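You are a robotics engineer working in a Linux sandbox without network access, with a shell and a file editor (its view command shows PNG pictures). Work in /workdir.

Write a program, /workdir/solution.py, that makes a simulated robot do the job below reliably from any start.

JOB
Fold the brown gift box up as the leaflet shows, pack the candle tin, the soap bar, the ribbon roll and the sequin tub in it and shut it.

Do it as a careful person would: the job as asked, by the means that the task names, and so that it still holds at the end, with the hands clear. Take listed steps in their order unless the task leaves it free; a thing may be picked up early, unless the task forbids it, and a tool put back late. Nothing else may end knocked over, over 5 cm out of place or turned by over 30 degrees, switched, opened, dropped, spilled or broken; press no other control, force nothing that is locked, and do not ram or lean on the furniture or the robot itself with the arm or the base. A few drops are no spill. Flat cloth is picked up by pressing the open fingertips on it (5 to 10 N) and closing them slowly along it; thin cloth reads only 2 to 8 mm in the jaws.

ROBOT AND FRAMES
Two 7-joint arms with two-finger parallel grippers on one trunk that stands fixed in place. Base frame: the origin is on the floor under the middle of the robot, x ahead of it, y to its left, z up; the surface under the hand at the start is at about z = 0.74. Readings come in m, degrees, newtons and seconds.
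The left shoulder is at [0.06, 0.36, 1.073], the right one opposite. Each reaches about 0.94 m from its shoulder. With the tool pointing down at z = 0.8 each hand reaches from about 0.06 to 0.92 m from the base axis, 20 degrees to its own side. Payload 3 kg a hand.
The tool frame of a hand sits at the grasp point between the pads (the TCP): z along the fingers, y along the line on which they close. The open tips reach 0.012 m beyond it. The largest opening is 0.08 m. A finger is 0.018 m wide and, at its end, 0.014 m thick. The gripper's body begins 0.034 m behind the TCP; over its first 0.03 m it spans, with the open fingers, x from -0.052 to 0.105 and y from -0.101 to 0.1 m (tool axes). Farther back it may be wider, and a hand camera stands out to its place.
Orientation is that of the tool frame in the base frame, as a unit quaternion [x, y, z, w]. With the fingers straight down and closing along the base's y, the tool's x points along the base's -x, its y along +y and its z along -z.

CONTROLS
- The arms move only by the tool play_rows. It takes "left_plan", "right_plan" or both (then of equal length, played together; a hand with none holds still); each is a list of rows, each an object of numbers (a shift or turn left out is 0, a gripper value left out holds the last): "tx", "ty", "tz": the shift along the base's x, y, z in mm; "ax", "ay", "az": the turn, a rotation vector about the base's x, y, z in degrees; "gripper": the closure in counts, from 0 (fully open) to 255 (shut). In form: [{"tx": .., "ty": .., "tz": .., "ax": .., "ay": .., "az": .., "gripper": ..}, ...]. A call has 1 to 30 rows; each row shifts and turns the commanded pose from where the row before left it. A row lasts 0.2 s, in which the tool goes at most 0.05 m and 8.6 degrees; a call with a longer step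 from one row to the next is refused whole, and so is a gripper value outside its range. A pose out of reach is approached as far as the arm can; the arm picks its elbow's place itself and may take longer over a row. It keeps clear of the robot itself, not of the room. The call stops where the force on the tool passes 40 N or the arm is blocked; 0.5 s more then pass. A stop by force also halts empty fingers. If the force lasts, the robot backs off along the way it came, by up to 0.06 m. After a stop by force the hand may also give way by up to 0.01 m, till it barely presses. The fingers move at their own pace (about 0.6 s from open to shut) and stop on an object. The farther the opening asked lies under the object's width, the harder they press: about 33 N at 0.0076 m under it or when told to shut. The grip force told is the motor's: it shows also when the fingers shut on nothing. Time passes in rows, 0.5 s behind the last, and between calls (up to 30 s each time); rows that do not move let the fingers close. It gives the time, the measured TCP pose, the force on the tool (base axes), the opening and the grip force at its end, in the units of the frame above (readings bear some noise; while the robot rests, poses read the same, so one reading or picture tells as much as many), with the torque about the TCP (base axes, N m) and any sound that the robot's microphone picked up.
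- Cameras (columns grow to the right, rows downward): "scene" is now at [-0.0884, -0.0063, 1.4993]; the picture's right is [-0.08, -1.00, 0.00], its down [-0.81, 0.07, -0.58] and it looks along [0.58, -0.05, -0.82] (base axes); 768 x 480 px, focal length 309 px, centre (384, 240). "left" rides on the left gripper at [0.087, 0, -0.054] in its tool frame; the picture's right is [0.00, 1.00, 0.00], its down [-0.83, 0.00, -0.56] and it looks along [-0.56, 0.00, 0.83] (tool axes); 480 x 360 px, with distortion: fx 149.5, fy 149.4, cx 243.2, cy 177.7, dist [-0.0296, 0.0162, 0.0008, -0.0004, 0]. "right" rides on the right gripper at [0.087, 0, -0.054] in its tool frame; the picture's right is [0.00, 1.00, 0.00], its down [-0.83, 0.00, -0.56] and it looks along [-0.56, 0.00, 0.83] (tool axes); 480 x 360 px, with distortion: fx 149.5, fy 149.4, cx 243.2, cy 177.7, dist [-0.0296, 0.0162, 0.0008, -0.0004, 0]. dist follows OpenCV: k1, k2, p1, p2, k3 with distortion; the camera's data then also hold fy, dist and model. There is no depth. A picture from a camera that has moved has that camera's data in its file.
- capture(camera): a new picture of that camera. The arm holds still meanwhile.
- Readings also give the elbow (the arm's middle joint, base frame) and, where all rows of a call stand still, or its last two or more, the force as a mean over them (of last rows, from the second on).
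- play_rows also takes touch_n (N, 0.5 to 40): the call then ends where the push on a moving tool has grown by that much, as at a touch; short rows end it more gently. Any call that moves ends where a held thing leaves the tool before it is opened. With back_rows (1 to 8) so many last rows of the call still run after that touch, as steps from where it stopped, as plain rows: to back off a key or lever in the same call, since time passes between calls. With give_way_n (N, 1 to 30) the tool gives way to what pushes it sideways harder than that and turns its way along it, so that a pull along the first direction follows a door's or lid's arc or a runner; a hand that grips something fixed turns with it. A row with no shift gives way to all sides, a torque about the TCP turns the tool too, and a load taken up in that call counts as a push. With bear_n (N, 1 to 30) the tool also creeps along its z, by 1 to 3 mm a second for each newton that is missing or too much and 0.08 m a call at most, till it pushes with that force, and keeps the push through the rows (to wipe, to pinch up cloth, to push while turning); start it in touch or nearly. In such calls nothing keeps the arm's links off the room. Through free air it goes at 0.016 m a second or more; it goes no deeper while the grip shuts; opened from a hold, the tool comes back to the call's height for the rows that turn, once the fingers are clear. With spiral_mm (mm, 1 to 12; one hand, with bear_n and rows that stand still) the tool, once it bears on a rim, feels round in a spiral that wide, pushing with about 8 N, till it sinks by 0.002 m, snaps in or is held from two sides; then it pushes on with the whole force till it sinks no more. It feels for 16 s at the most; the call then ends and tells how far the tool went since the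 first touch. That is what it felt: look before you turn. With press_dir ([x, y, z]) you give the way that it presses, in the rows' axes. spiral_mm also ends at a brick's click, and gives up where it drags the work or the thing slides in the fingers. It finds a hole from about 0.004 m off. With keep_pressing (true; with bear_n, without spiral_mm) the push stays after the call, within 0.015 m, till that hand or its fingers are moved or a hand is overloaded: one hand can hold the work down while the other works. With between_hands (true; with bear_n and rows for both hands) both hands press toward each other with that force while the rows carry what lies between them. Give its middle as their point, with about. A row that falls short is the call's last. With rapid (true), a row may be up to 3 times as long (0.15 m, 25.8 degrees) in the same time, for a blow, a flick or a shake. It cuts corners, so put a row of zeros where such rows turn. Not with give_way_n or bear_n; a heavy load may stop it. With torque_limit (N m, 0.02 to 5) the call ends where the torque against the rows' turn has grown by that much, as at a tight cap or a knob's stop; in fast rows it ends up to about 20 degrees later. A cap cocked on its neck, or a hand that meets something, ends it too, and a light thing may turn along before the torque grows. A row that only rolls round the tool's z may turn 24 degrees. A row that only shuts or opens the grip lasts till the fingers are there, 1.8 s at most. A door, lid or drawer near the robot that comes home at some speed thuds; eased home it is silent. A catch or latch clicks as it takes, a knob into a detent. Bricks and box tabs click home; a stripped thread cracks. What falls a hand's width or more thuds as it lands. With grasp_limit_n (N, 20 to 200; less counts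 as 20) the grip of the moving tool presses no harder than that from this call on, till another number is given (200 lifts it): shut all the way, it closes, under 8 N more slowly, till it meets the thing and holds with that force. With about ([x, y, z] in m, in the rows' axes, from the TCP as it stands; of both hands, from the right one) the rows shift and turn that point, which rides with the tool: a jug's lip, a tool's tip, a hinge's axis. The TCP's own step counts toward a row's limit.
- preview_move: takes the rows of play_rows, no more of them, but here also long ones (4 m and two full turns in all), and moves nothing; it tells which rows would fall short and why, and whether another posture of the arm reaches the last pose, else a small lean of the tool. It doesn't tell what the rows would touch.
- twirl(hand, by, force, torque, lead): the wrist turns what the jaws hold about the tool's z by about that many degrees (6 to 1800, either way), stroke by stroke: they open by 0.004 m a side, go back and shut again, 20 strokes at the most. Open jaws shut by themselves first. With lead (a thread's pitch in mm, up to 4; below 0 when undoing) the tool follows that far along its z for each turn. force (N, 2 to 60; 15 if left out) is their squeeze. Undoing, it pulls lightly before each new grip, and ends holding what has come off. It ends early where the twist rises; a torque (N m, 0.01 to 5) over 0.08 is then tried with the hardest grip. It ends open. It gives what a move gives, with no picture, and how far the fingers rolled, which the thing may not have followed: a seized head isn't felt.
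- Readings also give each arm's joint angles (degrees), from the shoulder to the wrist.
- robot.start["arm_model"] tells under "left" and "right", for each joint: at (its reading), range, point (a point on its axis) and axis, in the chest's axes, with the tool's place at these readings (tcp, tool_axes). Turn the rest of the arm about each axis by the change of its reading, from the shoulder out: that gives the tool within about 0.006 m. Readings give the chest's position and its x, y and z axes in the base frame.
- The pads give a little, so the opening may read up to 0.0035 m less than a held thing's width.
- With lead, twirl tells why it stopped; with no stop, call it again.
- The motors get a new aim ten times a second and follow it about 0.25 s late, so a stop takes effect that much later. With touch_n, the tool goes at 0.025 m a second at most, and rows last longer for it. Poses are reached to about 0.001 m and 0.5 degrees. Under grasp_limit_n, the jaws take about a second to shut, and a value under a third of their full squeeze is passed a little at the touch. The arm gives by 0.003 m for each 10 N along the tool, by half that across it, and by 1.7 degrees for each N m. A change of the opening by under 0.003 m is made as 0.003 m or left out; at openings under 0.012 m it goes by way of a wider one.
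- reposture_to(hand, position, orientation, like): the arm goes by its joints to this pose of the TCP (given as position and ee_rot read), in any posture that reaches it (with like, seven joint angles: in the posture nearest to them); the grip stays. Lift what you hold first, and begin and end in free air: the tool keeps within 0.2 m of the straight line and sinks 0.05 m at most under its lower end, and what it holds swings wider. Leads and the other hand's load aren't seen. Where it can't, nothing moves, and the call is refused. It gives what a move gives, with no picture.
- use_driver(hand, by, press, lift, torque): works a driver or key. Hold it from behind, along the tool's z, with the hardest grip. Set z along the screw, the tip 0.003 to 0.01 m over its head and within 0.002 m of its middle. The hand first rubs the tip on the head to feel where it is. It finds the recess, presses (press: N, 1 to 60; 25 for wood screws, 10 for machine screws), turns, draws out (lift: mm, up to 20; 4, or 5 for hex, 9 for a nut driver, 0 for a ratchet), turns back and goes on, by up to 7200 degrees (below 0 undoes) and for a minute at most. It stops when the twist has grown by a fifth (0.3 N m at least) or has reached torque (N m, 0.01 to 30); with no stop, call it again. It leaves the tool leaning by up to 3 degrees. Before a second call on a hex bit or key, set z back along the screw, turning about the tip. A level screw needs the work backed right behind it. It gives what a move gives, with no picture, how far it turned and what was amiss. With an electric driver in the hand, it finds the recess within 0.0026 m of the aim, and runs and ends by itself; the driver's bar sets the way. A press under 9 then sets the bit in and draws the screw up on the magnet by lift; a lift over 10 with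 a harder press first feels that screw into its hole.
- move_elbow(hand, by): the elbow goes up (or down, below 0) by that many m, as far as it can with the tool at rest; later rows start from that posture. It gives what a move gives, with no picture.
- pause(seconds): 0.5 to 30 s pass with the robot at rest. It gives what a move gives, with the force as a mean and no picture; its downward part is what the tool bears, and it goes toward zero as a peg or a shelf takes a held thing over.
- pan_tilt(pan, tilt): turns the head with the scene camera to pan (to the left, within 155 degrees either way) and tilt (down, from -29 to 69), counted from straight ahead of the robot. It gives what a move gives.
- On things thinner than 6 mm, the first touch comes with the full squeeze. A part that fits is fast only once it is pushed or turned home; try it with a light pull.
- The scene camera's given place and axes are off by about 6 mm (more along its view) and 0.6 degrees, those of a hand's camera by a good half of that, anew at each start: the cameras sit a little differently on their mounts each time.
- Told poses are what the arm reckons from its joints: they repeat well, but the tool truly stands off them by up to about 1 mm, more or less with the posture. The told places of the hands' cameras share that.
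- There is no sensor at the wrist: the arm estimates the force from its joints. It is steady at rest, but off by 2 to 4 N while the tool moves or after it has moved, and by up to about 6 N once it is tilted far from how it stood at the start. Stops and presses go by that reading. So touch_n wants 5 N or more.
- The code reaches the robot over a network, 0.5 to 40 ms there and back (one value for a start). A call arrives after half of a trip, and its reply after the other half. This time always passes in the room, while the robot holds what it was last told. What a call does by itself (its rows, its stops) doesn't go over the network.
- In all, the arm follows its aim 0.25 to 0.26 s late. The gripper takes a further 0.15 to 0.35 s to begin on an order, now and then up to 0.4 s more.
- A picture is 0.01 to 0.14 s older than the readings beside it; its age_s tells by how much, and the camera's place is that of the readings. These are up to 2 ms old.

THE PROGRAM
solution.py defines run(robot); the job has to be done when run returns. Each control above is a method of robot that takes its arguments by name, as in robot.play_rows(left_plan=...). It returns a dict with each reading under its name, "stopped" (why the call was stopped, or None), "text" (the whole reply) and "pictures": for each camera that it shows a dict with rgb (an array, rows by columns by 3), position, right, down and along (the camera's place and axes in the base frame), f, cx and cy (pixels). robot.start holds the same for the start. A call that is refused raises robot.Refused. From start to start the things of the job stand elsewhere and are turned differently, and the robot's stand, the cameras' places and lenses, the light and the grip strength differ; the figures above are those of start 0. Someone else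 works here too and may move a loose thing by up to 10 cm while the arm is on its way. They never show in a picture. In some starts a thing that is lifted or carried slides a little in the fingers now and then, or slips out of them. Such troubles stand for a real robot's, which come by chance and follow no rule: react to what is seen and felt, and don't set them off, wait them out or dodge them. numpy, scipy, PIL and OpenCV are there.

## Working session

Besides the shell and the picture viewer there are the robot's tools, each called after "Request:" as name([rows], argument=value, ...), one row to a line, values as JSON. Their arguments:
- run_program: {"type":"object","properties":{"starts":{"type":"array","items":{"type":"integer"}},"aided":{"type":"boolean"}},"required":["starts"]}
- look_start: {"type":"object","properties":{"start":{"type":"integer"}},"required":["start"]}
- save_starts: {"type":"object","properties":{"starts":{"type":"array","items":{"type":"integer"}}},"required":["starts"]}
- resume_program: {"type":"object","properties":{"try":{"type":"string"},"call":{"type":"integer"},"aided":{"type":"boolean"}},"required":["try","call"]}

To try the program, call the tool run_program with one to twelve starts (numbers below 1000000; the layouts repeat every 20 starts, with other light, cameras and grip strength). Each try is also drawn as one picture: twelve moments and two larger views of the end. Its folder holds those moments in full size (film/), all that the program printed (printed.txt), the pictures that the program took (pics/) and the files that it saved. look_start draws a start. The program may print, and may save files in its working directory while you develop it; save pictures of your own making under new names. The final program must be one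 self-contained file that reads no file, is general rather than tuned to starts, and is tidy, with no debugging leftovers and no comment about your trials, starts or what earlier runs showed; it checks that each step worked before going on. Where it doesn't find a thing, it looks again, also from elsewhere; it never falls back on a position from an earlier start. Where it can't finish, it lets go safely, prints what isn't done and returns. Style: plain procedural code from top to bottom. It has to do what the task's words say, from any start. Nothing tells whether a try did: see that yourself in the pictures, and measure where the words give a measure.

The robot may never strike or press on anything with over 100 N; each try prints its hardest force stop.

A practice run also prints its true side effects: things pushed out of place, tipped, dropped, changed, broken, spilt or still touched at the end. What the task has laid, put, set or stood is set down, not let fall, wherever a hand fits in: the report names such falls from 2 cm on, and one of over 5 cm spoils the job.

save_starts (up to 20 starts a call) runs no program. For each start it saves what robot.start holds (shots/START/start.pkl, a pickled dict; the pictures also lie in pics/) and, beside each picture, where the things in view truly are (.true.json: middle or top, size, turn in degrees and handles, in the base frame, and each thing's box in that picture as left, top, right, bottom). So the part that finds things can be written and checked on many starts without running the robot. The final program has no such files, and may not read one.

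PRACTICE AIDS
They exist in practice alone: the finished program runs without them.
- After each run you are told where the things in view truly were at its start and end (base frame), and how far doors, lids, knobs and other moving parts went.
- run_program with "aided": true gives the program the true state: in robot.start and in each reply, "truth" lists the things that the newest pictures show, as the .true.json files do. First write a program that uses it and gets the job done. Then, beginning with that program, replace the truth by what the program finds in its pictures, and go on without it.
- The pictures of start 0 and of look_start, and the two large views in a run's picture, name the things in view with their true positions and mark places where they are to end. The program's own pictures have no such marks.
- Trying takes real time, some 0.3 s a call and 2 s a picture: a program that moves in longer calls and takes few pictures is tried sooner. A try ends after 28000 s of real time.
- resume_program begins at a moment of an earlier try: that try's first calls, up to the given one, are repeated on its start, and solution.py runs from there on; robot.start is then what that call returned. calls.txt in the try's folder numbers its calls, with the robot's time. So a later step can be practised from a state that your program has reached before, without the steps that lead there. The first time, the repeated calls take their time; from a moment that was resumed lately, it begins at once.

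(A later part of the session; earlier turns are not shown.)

View /tmp/m084.png

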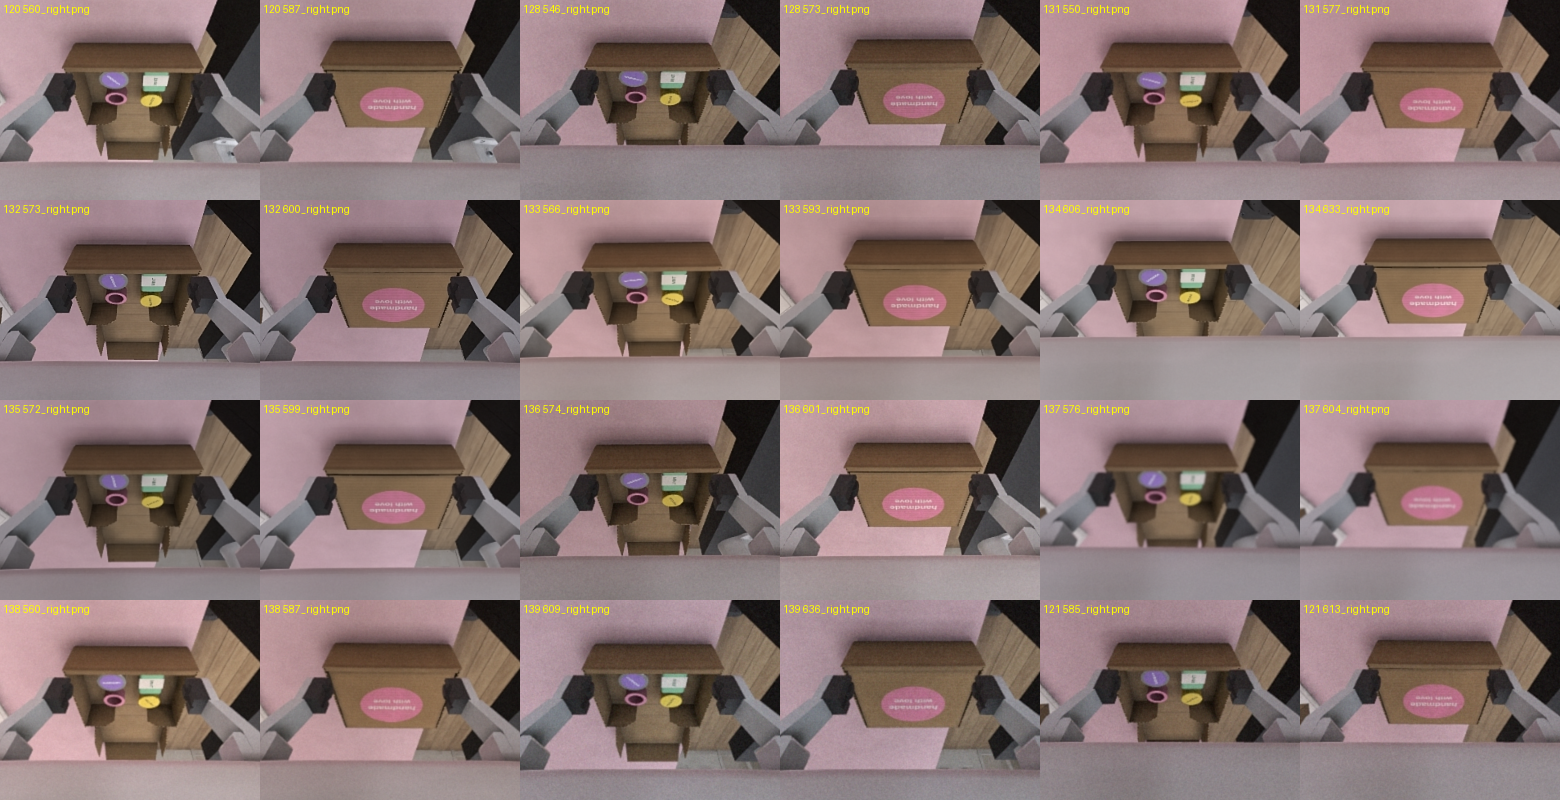

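Request:
run_program(starts=[122,123,124,125,126,127,129,130])

```text
start 122: the program ran to its end; ended at 987 s after 551 calls; force stops 0; side effects: none; picture: runs/085_start122/film.png
truly, at the start (base frame, m): brown gift box middle [0.493, 0.062, 0.741], turned 149.0 degrees; candle tin middle [0.646, -0.44, 0.753], turned 39.0 degrees; brown gift box inside top [0.493, 0.06, 0.743], turned 149.0 degrees; soap bar middle [0.425, -0.457, 0.752], turned -109.0 degrees; ribbon roll middle [0.559, 0.32, 0.75], turned -39.0 degrees; sequin tub middle [0.451, 0.365, 0.752], turned 15.0 degrees; brown gift box left lid wing middle [0.468, -0.198, 0.741], turned to 0.0 degrees (shut 90.0, open 0.0); brown gift box left back ear middle [0.538, -0.103, 0.741], turned to 0.0 degrees (shut 90.0, open 0.0); brown gift box lid middle [0.373, -0.136, 0.741], turned to 0.0 degrees (shut 90.0, open 0.0); brown gift box back wall middle [0.432, -0.04, 0.741], turned to -0.0 degrees (shut 90.0, open 0.0); brown gift box inner wall middle [0.586, 0.213, 0.741], turned to -0.0 degrees (shut 90.0, open 0.0); brown gift box wall top middle [0.57, 0.188, 0.741], turned to -0.0 degrees (shut 90.0, open 0.0); brown gift box left side middle [0.599, -0.002, 0.741], turned to -0.0 degrees (shut 90.0, open 0.0); brown gift box front wall middle [0.555, 0.163, 0.741], turned to -0.0 degrees (shut 90.0, open 0.0); brown gift box lid flap middle [0.317, -0.229, 0.741], turned to 0.0 degrees (shut 90.0, open 0.0); brown gift box left front ear middle [0.66, 0.098, 0.741], turned to -0.0 degrees (shut 90.0, open 0.0)
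truly, at the end (base frame, m): brown gift box middle [0.442, 0.024, 0.741], turned 178.0 degrees; brown gift box wall top middle [0.444, 0.113, 0.795], turned to 90.0 degrees (shut 90.0, open 0.0); brown gift box front wall middle [0.445, 0.116, 0.768], turned to 89.5 degrees (shut 90.0, open 0.0); brown gift box inner wall middle [0.444, 0.109, 0.768], turned to 89.3 degrees (shut 90.0, open 0.0); brown gift box lid flap middle [0.444, 0.104, 0.771], turned to 86.9 degrees (shut 90.0, open 0.0); brown gift box lid middle [0.442, 0.017, 0.794], turned to 92.9 degrees (shut 90.0, open 0.0); brown gift box right lid wing middle [0.35, 0.023, 0.773], turned to 89.4 degrees (shut 90.0, open 0.0); brown gift box left side middle [0.538, 0.022, 0.768], turned to 90.2 degrees (shut 90.0, open 0.0); brown gift box right side middle [0.346, 0.027, 0.768], turned to 90.7 degrees (shut 90.0, open 0.0); brown gift box back wall middle [0.439, -0.068, 0.768], turned to 87.7 degrees (shut 90.0, open 0.0)
truly, parts that move: brown gift box left lid wing turns from 90 (shut) to 0 (open) degrees: 0 at the start, 0 to 159 on the way, 90.2 at the end; brown gift box left back ear turns from 90 (shut) to 0 (open) degrees: 0 at the start, -69.7 to 159.9 on the way, 89.6 at the end; brown gift box lid turns from 90 (shut) to 0 (open) degrees: 0 at the start, -1.2 to 92.9 on the way, 92.9 at the end; brown gift box back wall turns from 90 (shut) to 0 (open) degrees: -0 at the start, -0.2 to 90.5 on the way, 87.7 at the end; brown gift box inner wall turns from 90 (shut) to 0 (open) degrees: -0 at the start, -0 to 109.3 on the way, 89.3 at the end; brown gift box wall top turns from 90 (shut) to 0 (open) degrees: -0 at the start, -0 to 97.5 on the way, 90 at the end; brown gift box left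 side turns from 90 (shut) to 0 (open) degrees: -0 at the start, -0 to 158.3 on the way, 90.2 at the end; brown gift box front wall turns from 90 (shut) to 0 (open) degrees: -0 at the start, -0 to 89.9 on the way, 89.5 at the end
The box is folded, packed and shut.

start 123: the program ran to its end; ended at 972 s after 537 calls; force stops 0; side effects: none; picture: runs/085_start123/film.png
truly, at the start (base frame, m): brown gift box middle [0.538, -0.104, 0.741], turned 10.0 degrees; candle tin middle [0.487, -0.379, 0.753], turned 166.0 degrees; brown gift box inside top [0.538, -0.102, 0.743], turned 10.0 degrees; soap bar middle [0.621, -0.403, 0.752], turned 83.0 degrees; ribbon roll middle [0.357, 0.383, 0.75], turned -165.0 degrees; sequin tub middle [0.349, 0.255, 0.752], turned 162.0 degrees; brown gift box right lid wing middle [0.61, 0.147, 0.741], turned to 0.0 degrees (shut 90.0, open 0.0); brown gift box lid middle [0.499, 0.124, 0.741], turned to 0.0 degrees (shut 90.0, open 0.0); brown gift box lid flap middle [0.481, 0.231, 0.741], turned to 0.0 degrees (shut 90.0, open 0.0); brown gift box left front ear middle [0.437, -0.24, 0.741], turned to -0.0 degrees (shut 90.0, open 0.0); brown gift box inner wall middle [0.568, -0.279, 0.741], turned to -0.0 degrees (shut 90.0, open 0.0); brown gift box wall top middle [0.563, -0.25, 0.741], turned to -0.0 degrees (shut 90.0, open 0.0); brown gift box front wall middle [0.558, -0.22, 0.741], turned to -0.0 degrees (shut 90.0, open 0.0); brown gift box back wall middle [0.518, 0.013, 0.741], turned to -0.0 degrees (shut 90.0, open 0.0); brown gift box right back ear middle [0.64, 0.033, 0.741], turned to 0.0 degrees (shut 90.0, open 0.0); brown gift box left lid wing middle [0.388, 0.109, 0.741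], turned to 0.0 degrees (shut 90.0, open 0.0)
truly, at the end (base frame, m): brown gift box wall top middle [0.401, -0.098, 0.795], turned to 89.9 degrees (shut 90.0, open 0.0); brown gift box front wall middle [0.401, -0.102, 0.768], turned to 89.5 degrees (shut 90.0, open 0.0); brown gift box inner wall middle [0.401, -0.095, 0.768], turned to 89.3 degrees (shut 90.0, open 0.0); brown gift box lid flap middle [0.401, -0.09, 0.771], turned to 87.1 degrees (shut 90.0, open 0.0); brown gift box lid middle [0.399, -0.003, 0.794], turned to 92.7 degrees (shut 90.0, open 0.0); brown gift box left lid wing middle [0.307, -0.007, 0.773], turned to 89.5 degrees (shut 90.0, open 0.0); brown gift box right side middle [0.496, -0.008, 0.768], turned to 90.0 degrees (shut 90.0, open 0.0); brown gift box left side middle [0.303, -0.011, 0.768], turned to 90.6 degrees (shut 90.0, open 0.0); brown gift box back wall middle [0.398, 0.083, 0.768], turned to 87.6 degrees (shut 90.0, open 0.0); gift box leaflet middle [0.805, -0.041, 0.873], turned -85.0 degrees
truly, parts that move: brown gift box right lid wing turns from 90 (shut) to 0 (open) degrees: 0 at the start, 0 to 161.8 on the way, 90.2 at the end; brown gift box lid turns from 90 (shut) to 0 (open) degrees: 0 at the start, -1.2 to 92.7 on the way, 92.7 at the end; brown gift box lid flap turns from 90 (shut) to 0 (open) degrees: 0 at the start, 0 to 134.4 on the way, 87.1 at the end; brown gift box left front ear turns from 90 (shut) to 0 (open) degrees: -0 at the start, -69 to 155.8 on the way, 89.6 at the end; brown gift box inner wall turns from 90 (shut) to 0 (open) degrees: -0 at the start, -0 to 108.9 on the way, 89.3 at the end; brown gift box wall top turns from 90 (shut) to 0 (open) degrees: -0 at the start, -0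 to 97.2 on the way, 89.9 at the end; brown gift box front wall turns from 90 (shut) to 0 (open) degrees: -0 at the start, -0 to 89.9 on the way, 89.5 at the end; brown gift box back wall turns from 90 (shut) to 0 (open) degrees: -0 at the start, -0.4 to 90.5 on the way, 87.6 at the end
The box is folded, packed and shut.

start 124: the program ran to its end; ended at 983 s after 543 calls; force stops 0; side effects: none; picture: runs/085_start124/film.png
truly, at the start (base frame, m): brown gift box middle [0.457, 0.023, 0.741], turned -7.0 degrees; candle tin middle [0.36, -0.366, 0.753], turned -93.0 degrees; brown gift box inside top [0.457, 0.025, 0.743], turned -7.0 degrees; soap bar middle [0.526, -0.313, 0.752], turned 30.0 degrees; ribbon roll middle [0.61, 0.442, 0.75], turned 130.0 degrees; sequin tub middle [0.311, 0.468, 0.752], turned -167.0 degrees; gift box leaflet middle [0.731, -0.039, 0.873], turned -95.0 degrees; brown gift box right front ear middle [0.565, -0.108, 0.741], turned to -0.0 degrees (shut 90.0, open 0.0); brown gift box right lid wing middle [0.597, 0.243, 0.741], turned to 0.0 degrees (shut 90.0, open 0.0); brown gift box right side middle [0.579, 0.009, 0.741], turned to 0.0 degrees (shut 90.0, open 0.0); brown gift box lid flap middle [0.498, 0.361, 0.741], turned to 0.0 degrees (shut 90.0, open 0.0); brown gift box wall top middle [0.439, -0.124, 0.741], turned to -0.0 degrees (shut 90.0, open 0.0); brown gift box inner wall middle [0.435, -0.153, 0.741], turned to -0.0 degrees (shut 90.0, open 0.0); brown gift box front wall middle [0.442, -0.094, 0.741], turned to -0.0 degrees (shut 90.0, open 0.0); brown gift box lid middle [0.485, 0.253, 0.741], turned to 0.0 degrees (shut 90.0, open 0.0); brown gift box right back ear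 middle [0.593, 0.125, 0.741], turned to 0.0 degrees (shut 90.0, open 0.0)
truly, at the end (base frame, m): brown gift box middle [0.353, -0.007, 0.741], turned 0.0 degrees; brown gift box wall top middle [0.353, -0.095, 0.795], turned to 89.2 degrees (shut 90.0, open 0.0); brown gift box front wall middle [0.353, -0.099, 0.768], turned to 89.5 degrees (shut 90.0, open 0.0); brown gift box inner wall middle [0.353, -0.092, 0.769], turned to 90.0 degrees (shut 90.0, open 0.0); brown gift box lid flap middle [0.353, -0.087, 0.77], turned to 86.8 degrees (shut 90.0, open 0.0); brown gift box lid middle [0.353, 0.0, 0.793], turned to 93.0 degrees (shut 90.0, open 0.0); brown gift box right side middle [0.449, -0.006, 0.768], turned to 90.0 degrees (shut 90.0, open 0.0); brown gift box left side middle [0.257, -0.007, 0.768], turned to 91.1 degrees (shut 90.0, open 0.0); brown gift box back wall middle [0.352, 0.086, 0.768], turned to 87.6 degrees (shut 90.0, open 0.0); gift box leaflet middle [0.731, -0.039, 0.873], turned -95.0 degrees
truly, parts that move: brown gift box right front ear turns from 90 (shut) to 0 (open) degrees: -0 at the start, -69 to 157.7 on the way, 89.6 at the end; brown gift box right lid wing turns from 90 (shut) to 0 (open) degrees: 0 at the start, 0 to 160.9 on the way, 89.8 at the end; brown gift box right side turns from 90 (shut) to 0 (open) degrees: 0 at the start, 0 to 158 on the way, 90 at the end; brown gift box lid flap turns from 90 (shut) to 0 (open) degrees: 0 at the start, 0 to 134.2 on the way, 86.8 at the end; brown gift box wall top turns from 90 (shut) to 0 (open) degrees: -0 at the start, -0 to 97.4 on the way, 89.2 at the end; brown gift box inner wall turns from 90 (shut) to 0 (open) degrees: -0 at the start, -0 to 109.4 on the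 way, 90 at the end; brown gift box front wall turns from 90 (shut) to 0 (open) degrees: -0 at the start, -0 to 90.5 on the way, 89.5 at the end; brown gift box lid turns from 90 (shut) to 0 (open) degrees: 0 at the start, -1.1 to 93 on the way, 93 at the end
The box is folded, packed and shut.

start 125: the program ran to its end; ended at 916 s after 517 calls; force stops 2, the hardest at 40 N; side effects: none; picture: runs/085_start125/film.png
truly, at the start (base frame, m): brown gift box middle [0.616, 0.009, 0.741], turned 7.0 degrees; candle tin middle [0.636, -0.414, 0.753], turned -136.0 degrees; brown gift box inside top [0.616, 0.011, 0.743], turned 7.0 degrees; soap bar middle [0.65, -0.314, 0.752], turned 157.0 degrees; ribbon roll middle [0.729, 0.383, 0.75], turned 144.0 degrees; sequin tub middle [0.744, 0.465, 0.752], turned 106.0 degrees; brown gift box left front ear middle [0.508, -0.122, 0.741], turned to -0.0 degrees (shut 90.0, open 0.0); brown gift box inner wall middle [0.637, -0.167, 0.741], turned to -0.0 degrees (shut 90.0, open 0.0); brown gift box wall top middle [0.634, -0.138, 0.741], turned to -0.0 degrees (shut 90.0, open 0.0); brown gift box front wall middle [0.63, -0.108, 0.741], turned to -0.0 degrees (shut 90.0, open 0.0); brown gift box lid middle [0.588, 0.239, 0.741], turned to 0.0 degrees (shut 90.0, open 0.0); brown gift box right lid wing middle [0.7, 0.256, 0.741], turned to 0.0 degrees (shut 90.0, open 0.0); brown gift box lid flap middle [0.575, 0.347, 0.741], turned to 0.0 degrees (shut 90.0, open 0.0); brown gift box back wall middle [0.602, 0.127, 0.741], turned to -0.0 degrees (shut 90.0, open 0.0); brown gift box left side middle [0.494, -0.005, 0.741], turned to -0.0 degrees (shut 90.0, open 0.0); brown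 gift box right back ear middle [0.724, 0.141, 0.741], turned to 0.0 degrees (shut 90.0, open 0.0)
truly, at the end (base frame, m): brown gift box wall top middle [0.591, -0.143, 0.795], turned to 85.1 degrees (shut 90.0, open 0.0); brown gift box front wall middle [0.591, -0.146, 0.768], turned to 89.5 degrees (shut 90.0, open 0.0); brown gift box inner wall middle [0.591, -0.139, 0.769], turned to 94.1 degrees (shut 90.0, open 0.0); brown gift box lid middle [0.589, -0.047, 0.793], turned to 93.6 degrees (shut 90.0, open 0.0); brown gift box right side middle [0.686, -0.053, 0.768], turned to 89.7 degrees (shut 90.0, open 0.0); brown gift box left side middle [0.493, -0.056, 0.768], turned to 90.3 degrees (shut 90.0, open 0.0); brown gift box back wall middle [0.588, 0.038, 0.768], turned to 87.7 degrees (shut 90.0, open 0.0); gift box leaflet middle [1.014, -0.063, 0.873], turned -91.0 degrees
truly, parts that move: brown gift box left front ear turns from 90 (shut) to 0 (open) degrees: -0 at the start, -69.1 to 154.4 on the way, 89.6 at the end; brown gift box inner wall turns from 90 (shut) to 0 (open) degrees: -0 at the start, -0 to 109.3 on the way, 94.1 at the end; brown gift box wall top turns from 90 (shut) to 0 (open) degrees: -0 at the start, -0 to 97.3 on the way, 85.1 at the end; brown gift box front wall turns from 90 (shut) to 0 (open) degrees: -0 at the start, -0 to 89.9 on the way, 89.5 at the end; brown gift box lid turns from 90 (shut) to 0 (open) degrees: 0 at the start, -1.3 to 93.6 on the way, 93.6 at the end; brown gift box right lid wing turns from 90 (shut) to 0 (open) degrees: 0 at the start, 0 to 157.2 on the way, 88.9 at the end; brown gift box lid flap turns from 90 (shut) to 0 (open) degrees: 0 at the start, 0 to 133.2 on the way, 86.2 at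 the end; brown gift box back wall turns from 90 (shut) to 0 (open) degrees: -0 at the start, -0.1 to 90.5 on the way, 87.7 at the end
The box is folded, packed and shut.

start 126: the program ran to its end; ended at 1001 s after 550 calls; force stops 1, the hardest at 44 N; side effects: none; picture: runs/085_start126/film.png
truly, at the start (base frame, m): brown gift box middle [0.439, -0.049, 0.741], turned 28.0 degrees; candle tin middle [0.451, -0.39, 0.753], turned 109.0 degrees; brown gift box inside top [0.438, -0.047, 0.743], turned 28.0 degrees; soap bar middle [0.68, -0.324, 0.752], turned -53.0 degrees; ribbon roll middle [0.313, 0.397, 0.75], turned -170.0 degrees; sequin tub middle [0.445, 0.475, 0.752], turned -172.0 degrees; brown gift box wall top middle [0.508, -0.18, 0.741], turned to -0.0 degrees (shut 90.0, open 0.0); brown gift box inner wall middle [0.522, -0.206, 0.741], turned to -0.0 degrees (shut 90.0, open 0.0); brown gift box front wall middle [0.494, -0.153, 0.741], turned to -0.0 degrees (shut 90.0, open 0.0); brown gift box right front ear middle [0.603, -0.095, 0.741], turned to -0.0 degrees (shut 90.0, open 0.0); brown gift box left front ear middle [0.385, -0.21, 0.741], turned to -0.0 degrees (shut 90.0, open 0.0); brown gift box right side middle [0.548, 0.009, 0.741], turned to 0.0 degrees (shut 90.0, open 0.0); brown gift box right back ear middle [0.493, 0.113, 0.741], turned to 0.0 degrees (shut 90.0, open 0.0); brown gift box right lid wing middle [0.429, 0.212, 0.741], turned to 0.0 degrees (shut 90.0, open 0.0); brown gift box left side middle [0.33, -0.106, 0.741], turned to 0.0 degrees (shut 90.0, open 0.0); gift box leaflet middle [0.778, 0.033, 0.873], turned -76.0 degrees
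truly, at the end (base frame, m): brown gift box middle [0.354, -0.008, 0.741], turned 2.0 degrees; brown gift box wall top middle [0.357, -0.097, 0.795], turned to 88.4 degrees (shut 90.0, open 0.0); brown gift box front wall middle [0.357, -0.1, 0.768], turned to 89.5 degrees (shut 90.0, open 0.0); brown gift box inner wall middle [0.357, -0.093, 0.769], turned to 90.8 degrees (shut 90.0, open 0.0); brown gift box lid flap middle [0.356, -0.089, 0.771], turned to 86.9 degrees (shut 90.0, open 0.0); brown gift box lid middle [0.354, -0.001, 0.794], turned to 92.8 degrees (shut 90.0, open 0.0); brown gift box right side middle [0.45, -0.006, 0.768], turned to 90.0 degrees (shut 90.0, open 0.0); brown gift box left lid wing middle [0.262, -0.007, 0.773], turned to 89.4 degrees (shut 90.0, open 0.0); brown gift box left side middle [0.258, -0.011, 0.768], turned to 91.1 degrees (shut 90.0, open 0.0); brown gift box back wall middle [0.351, 0.084, 0.768], turned to 87.7 degrees (shut 90.0, open 0.0)
truly, parts that move: brown gift box wall top turns from 90 (shut) to 0 (open) degrees: -0 at the start, -0 to 97.3 on the way, 88.4 at the end; brown gift box inner wall turns from 90 (shut) to 0 (open) degrees: -0 at the start, -0 to 109.2 on the way, 90.8 at the end; brown gift box front wall turns from 90 (shut) to 0 (open) degrees: -0 at the start, -0 to 90 on the way, 89.5 at the end; brown gift box right front ear turns from 90 (shut) to 0 (open) degrees: -0 at the start, -68.4 to 156.8 on the way, 89.6 at the end; brown gift box left front ear turns from 90 (shut) to 0 (open) degrees: -0 at the start, -70.6 to 156 on the way, 89.6 at the end; brown gift box right side turns from 90 (shut) to 0 (open) degrees: 0 at the start, 0 to 157.8 on the way, 90 at the end; brown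 gift box right back ear turns from 90 (shut) to 0 (open) degrees: 0 at the start, -68.4 to 159.5 on the way, 89.7 at the end; brown gift box right lid wing turns from 90 (shut) to 0 (open) degrees: 0 at the start, 0 to 159.4 on the way, 89.9 at the end
The box is folded, packed and shut.

start 127: the program ran to its end; ended at 946 s after 526 calls; force stops 2, the hardest at 40 N; side effects: none; picture: runs/085_start127/film.png
truly, at the start (base frame, m): brown gift box middle [0.684, -0.043, 0.741], turned -17.0 degrees; candle tin middle [0.677, -0.326, 0.753], turned 0.0 degrees; brown gift box inside top [0.685, -0.041, 0.743], turned -17.0 degrees; soap bar middle [0.706, -0.418, 0.752], turned -162.0 degrees; ribbon roll middle [0.677, 0.436, 0.75], turned 160.0 degrees; sequin tub middle [0.639, 0.35, 0.752], turned 156.0 degrees; brown gift box left back ear middle [0.602, 0.106, 0.741], turned to 0.0 degrees (shut 90.0, open 0.0); brown gift box left lid wing middle [0.647, 0.215, 0.741], turned to 0.0 degrees (shut 90.0, open 0.0); brown gift box left side middle [0.567, -0.006, 0.741], turned to 0.0 degrees (shut 90.0, open 0.0); brown gift box left front ear middle [0.532, -0.118, 0.741], turned to -0.0 degrees (shut 90.0, open 0.0); brown gift box inner wall middle [0.631, -0.212, 0.741], turned to -0.0 degrees (shut 90.0, open 0.0); brown gift box wall top middle [0.64, -0.184, 0.741], turned to -0.0 degrees (shut 90.0, open 0.0); brown gift box front wall middle [0.649, -0.155, 0.741], turned to -0.0 degrees (shut 90.0, open 0.0); brown gift box back wall middle [0.72, 0.07, 0.741], turned to -0.0 degrees (shut 90.0, open 0.0); brown gift box lid middle [0.754, 0.178, 0.741], turned to 0.0 degrees (shut 90.0, open 0.0); brown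 gift box lid flap middle [0.787, 0.281, 0.741], turned to 0.0 degrees (shut 90.0, open 0.0)
truly, at the end (base frame, m): brown gift box wall top middle [0.629, -0.157, 0.795], turned to 88.5 degrees (shut 90.0, open 0.0); brown gift box front wall middle [0.629, -0.161, 0.768], turned to 89.5 degrees (shut 90.0, open 0.0); brown gift box inner wall middle [0.629, -0.154, 0.769], turned to 90.7 degrees (shut 90.0, open 0.0); brown gift box lid middle [0.63, -0.062, 0.793], turned to 93.3 degrees (shut 90.0, open 0.0); brown gift box right side middle [0.726, -0.07, 0.768], turned to 89.9 degrees (shut 90.0, open 0.0); brown gift box left side middle [0.534, -0.068, 0.768], turned to 91.0 degrees (shut 90.0, open 0.0); brown gift box back wall middle [0.631, 0.024, 0.768], turned to 87.7 degrees (shut 90.0, open 0.0); gift box leaflet middle [1.02, 0.026, 0.873], turned -93.0 degrees
truly, parts that move: brown gift box left back ear turns from 90 (shut) to 0 (open) degrees: 0 at the start, -69.9 to 160.3 on the way, 89.5 at the end; brown gift box left lid wing turns from 90 (shut) to 0 (open) degrees: 0 at the start, -1 to 156.9 on the way, 91.5 at the end; brown gift box left side turns from 90 (shut) to 0 (open) degrees: 0 at the start, -1.4 to 158.3 on the way, 91 at the end; brown gift box left front ear turns from 90 (shut) to 0 (open) degrees: -0 at the start, -69.9 to 155.1 on the way, 89.6 at the end; brown gift box inner wall turns from 90 (shut) to 0 (open) degrees: -0 at the start, -0 to 109.7 on the way, 90.7 at the end; brown gift box wall top turns from 90 (shut) to 0 (open) degrees: -0 at the start, -0 to 97.4 on the way, 88.5 at the end; brown gift box front wall turns from 90 (shut) to 0 (open) degrees: -0 at the start, -0 to 90.5 on the way, 89.5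 at the end; brown gift box back wall turns from 90 (shut) to 0 (open) degrees: -0 at the start, -0.4 to 90.5 on the way, 87.7 at the end
The box is folded, packed and shut.

start 129: the program ran to its end; ended at 990 s after 537 calls; force stops 0; side effects: none; picture: runs/085_start129/film.png
truly, at the start (base frame, m): brown gift box middle [0.554, -0.063, 0.741], turned 167.0 degrees; candle tin middle [0.618, -0.514, 0.753], turned -13.0 degrees; brown gift box inside top [0.554, -0.065, 0.743], turned 167.0 degrees; soap bar middle [0.401, -0.49, 0.752], turned 167.0 degrees; ribbon roll middle [0.372, 0.219, 0.75], turned 139.0 degrees; sequin tub middle [0.421, 0.382, 0.752], turned -159.0 degrees; brown gift box inner wall middle [0.593, 0.11, 0.741], turned to -0.0 degrees (shut 90.0, open 0.0); brown gift box wall top middle [0.587, 0.081, 0.741], turned to -0.0 degrees (shut 90.0, open 0.0); brown gift box front wall middle [0.58, 0.052, 0.741], turned to -0.0 degrees (shut 90.0, open 0.0); brown gift box right front ear middle [0.46, 0.078, 0.741], turned to -0.0 degrees (shut 90.0, open 0.0); brown gift box left front ear middle [0.7, 0.025, 0.741], turned to -0.0 degrees (shut 90.0, open 0.0); brown gift box lid flap middle [0.481, -0.395, 0.741], turned to 0.0 degrees (shut 90.0, open 0.0); brown gift box left lid wing middle [0.613, -0.317, 0.741], turned to 0.0 degrees (shut 90.0, open 0.0); brown gift box lid middle [0.504, -0.289, 0.741], turned to 0.0 degrees (shut 90.0, open 0.0); brown gift box right side middle [0.434, -0.037, 0.741], turned to 0.0 degrees (shut 90.0, open 0.0); brown gift box left side middle [0.675, -0.09, 0.741], turned to 0.0 degrees (shut 90.0, open 0.0)
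truly, at the end (base frame, m): brown gift box middle [0.399, 0.01, 0.741], turned 179.0 degrees; brown gift box wall top middle [0.4, 0.098, 0.795], turned to 88.4 degrees (shut 90.0, open 0.0); brown gift box front wall middle [0.4, 0.102, 0.768], turned to 89.5 degrees (shut 90.0, open 0.0); brown gift box inner wall middle [0.4, 0.095, 0.769], turned to 90.8 degrees (shut 90.0, open 0.0); brown gift box lid flap middle [0.4, 0.09, 0.77], turned to 86.7 degrees (shut 90.0, open 0.0); brown gift box lid middle [0.399, 0.003, 0.793], turned to 93.1 degrees (shut 90.0, open 0.0); brown gift box left side middle [0.495, 0.009, 0.768], turned to 90.0 degrees (shut 90.0, open 0.0); brown gift box right lid wing middle [0.307, 0.007, 0.772], turned to 89.9 degrees (shut 90.0, open 0.0); brown gift box right side middle [0.302, 0.011, 0.768], turned to 89.9 degrees (shut 90.0, open 0.0); brown gift box back wall middle [0.398, -0.083, 0.768], turned to 87.7 degrees (shut 90.0, open 0.0)
truly, parts that move: brown gift box inner wall turns from 90 (shut) to 0 (open) degrees: -0 at the start, -0 to 108.9 on the way, 90.8 at the end; brown gift box wall top turns from 90 (shut) to 0 (open) degrees: -0 at the start, -0 to 97.2 on the way, 88.4 at the end; brown gift box front wall turns from 90 (shut) to 0 (open) degrees: -0 at the start, -0 to 90.4 on the way, 89.5 at the end; brown gift box right front ear turns from 90 (shut) to 0 (open) degrees: -0 at the start, -70 to 156 on the way, 89.6 at the end; brown gift box left front ear turns from 90 (shut) to 0 (open) degrees: -0 at the start, -69.3 to 156.6 on the way, 89.6 at the end; brown gift box lid flap turns from 90 (shut) to 0 (open) degrees: 0 at the start, 0 to 134.6 on the way, 86.7 at the end; brown gift box left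 lid wing turns from 90 (shut) to 0 (open) degrees: 0 at the start, 0 to 159.7 on the way, 89.9 at the end; brown gift box lid turns from 90 (shut) to 0 (open) degrees: 0 at the start, -1.1 to 93.1 on the way, 93.1 at the end
The box is folded, packed and shut.

start 130: the program ran to its end; ended at 989 s after 546 calls; force stops 1, the hardest at 40 N; side effects: none; picture: runs/085_start130/film.png
truly, at the start (base frame, m): brown gift box middle [0.498, -0.01, 0.741], turned -150.0 degrees; candle tin middle [0.531, -0.422, 0.753], turned -120.0 degrees; brown gift box inside top [0.499, -0.011, 0.743], turned -150.0 degrees; soap bar middle [0.773, -0.256, 0.752], turned -167.0 degrees; ribbon roll middle [0.511, 0.392, 0.75], turned 64.0 degrees; sequin tub middle [0.388, 0.271, 0.752], turned 15.0 degrees; brown gift box lid middle [0.613, -0.21, 0.741], turned to 0.0 degrees (shut 90.0, open 0.0); brown gift box back wall middle [0.557, -0.112, 0.741], turned to -0.0 degrees (shut 90.0, open 0.0); brown gift box right lid wing middle [0.517, -0.269, 0.741], turned to 0.0 degrees (shut 90.0, open 0.0); brown gift box right back ear middle [0.45, -0.173, 0.741], turned to 0.0 degrees (shut 90.0, open 0.0); brown gift box left lid wing middle [0.713, -0.158, 0.741], turned to 0.0 degrees (shut 90.0, open 0.0); brown gift box lid flap middle [0.667, -0.305, 0.741], turned to 0.0 degrees (shut 90.0, open 0.0); brown gift box left back ear middle [0.663, -0.051, 0.741], turned to 0.0 degrees (shut 90.0, open 0.0); brown gift box left front ear middle [0.547, 0.153, 0.741], turned to -0.0 degrees (shut 90.0, open 0.0); brown gift box right side middle [0.391, -0.071, 0.741], turned to 0.0 degrees (shut 90.0, open 0.0); brown gift box inner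 wall middle [0.41, 0.144, 0.741], turned to -0.0 degrees (shut 90.0, open 0.0)
truly, at the end (base frame, m): brown gift box wall top middle [0.439, 0.107, 0.795], turned to 87.7 degrees (shut 90.0, open 0.0); brown gift box front wall middle [0.439, 0.11, 0.768], turned to 89.5 degrees (shut 90.0, open 0.0); brown gift box lid flap middle [0.439, 0.099, 0.773], turned to 87.6 degrees (shut 90.0, open 0.0); brown gift box inner wall middle [0.439, 0.103, 0.769], turned to 91.6 degrees (shut 90.0, open 0.0); brown gift box lid middle [0.44, 0.011, 0.795], turned to 92.1 degrees (shut 90.0, open 0.0); brown gift box right lid wing middle [0.348, 0.014, 0.774], turned to 90.0 degrees (shut 90.0, open 0.0); brown gift box left side middle [0.537, 0.019, 0.768], turned to 90.0 degrees (shut 90.0, open 0.0); brown gift box right side middle [0.344, 0.017, 0.768], turned to 90.3 degrees (shut 90.0, open 0.0); brown gift box back wall middle [0.441, -0.074, 0.768], turned to 87.6 degrees (shut 90.0, open 0.0); gift box leaflet middle [0.845, 0.13, 0.873], turned -86.0 degrees
truly, parts that move: brown gift box lid turns from 90 (shut) to 0 (open) degrees: 0 at the start, -0.9 to 92.1 on the way, 92.1 at the end; brown gift box back wall turns from 90 (shut) to 0 (open) degrees: -0 at the start, -0.2 to 90.5 on the way, 87.6 at the end; brown gift box right lid wing turns from 90 (shut) to 0 (open) degrees: 0 at the start, 0 to 158.1 on the way, 90 at the end; brown gift box right back ear turns from 90 (shut) to 0 (open) degrees: 0 at the start, -69.1 to 159.2 on the way, 89.5 at the end; brown gift box left lid wing turns from 90 (shut) to 0 (open) degrees: 0 at the start, 0 to 159 on the way, 90.4 at the end; brown gift box lid flap turns from 90 (shut) to 0 (open) degrees: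 0 at the start, 0 to 134.1 on the way, 87.6 at the end; brown gift box left back ear turns from 90 (shut) to 0 (open) degrees: 0 at the start, -68.7 to 157.6 on the way, 89.5 at the end; brown gift box left front ear turns from 90 (shut) to 0 (open) degrees: -0 at the start, -68.7 to 157.6 on the way, 89.6 at the end
The box is folded, packed and shut.
```

```bash
cd /workdir; find . /tmp -maxdepth 3 -iname "*leaf*" 2>/dev/null | head; ls dev; ls runs | head -8
```

```text
./pics/leaf.png
brief.sh
build.py
build.sh
dbg.py
dry.py
drys.sh
ed.py
kin.py
last.sh
layouts.pkl
layouts.py
main.py
old
part.sh
py
shots.py
vis.py
002_start0
003_start8
004_start8
005_start8
006_start8
007_start8
008_start8
009_start16
```

```bash
cd /workdir && python3 - <<'E'
import glob,re
from PIL import Image, ImageDraw
starts=[122,123,124,125,126,127,129,130]
W,H=260,200
im=Image.new("RGB",(W*6,H*3))
for i,s in enumerate(starts):
    cam="left" if s in (122,129,130) else "right"
    fs=sorted(glob.glob(f"runs/085_start{s}/pics/*_{cam}.png"),key=lambda f:int(re.search(r"/(\d+)_"+cam,f)[1]))
    for j,f in enumerate((fs[-3],fs[-1])):
        p=Image.open(f).crop((110,150,370,350))
        ImageDraw.Draw(p).text((3,3),f"{s} {f.split('/')[-1]}",fill=(255,255,0))
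        im.paste(p,((i%3*2+j)*W,(i//3)*H))
im.save("/tmp/m085.png")
E
```

```text
(no output)
```

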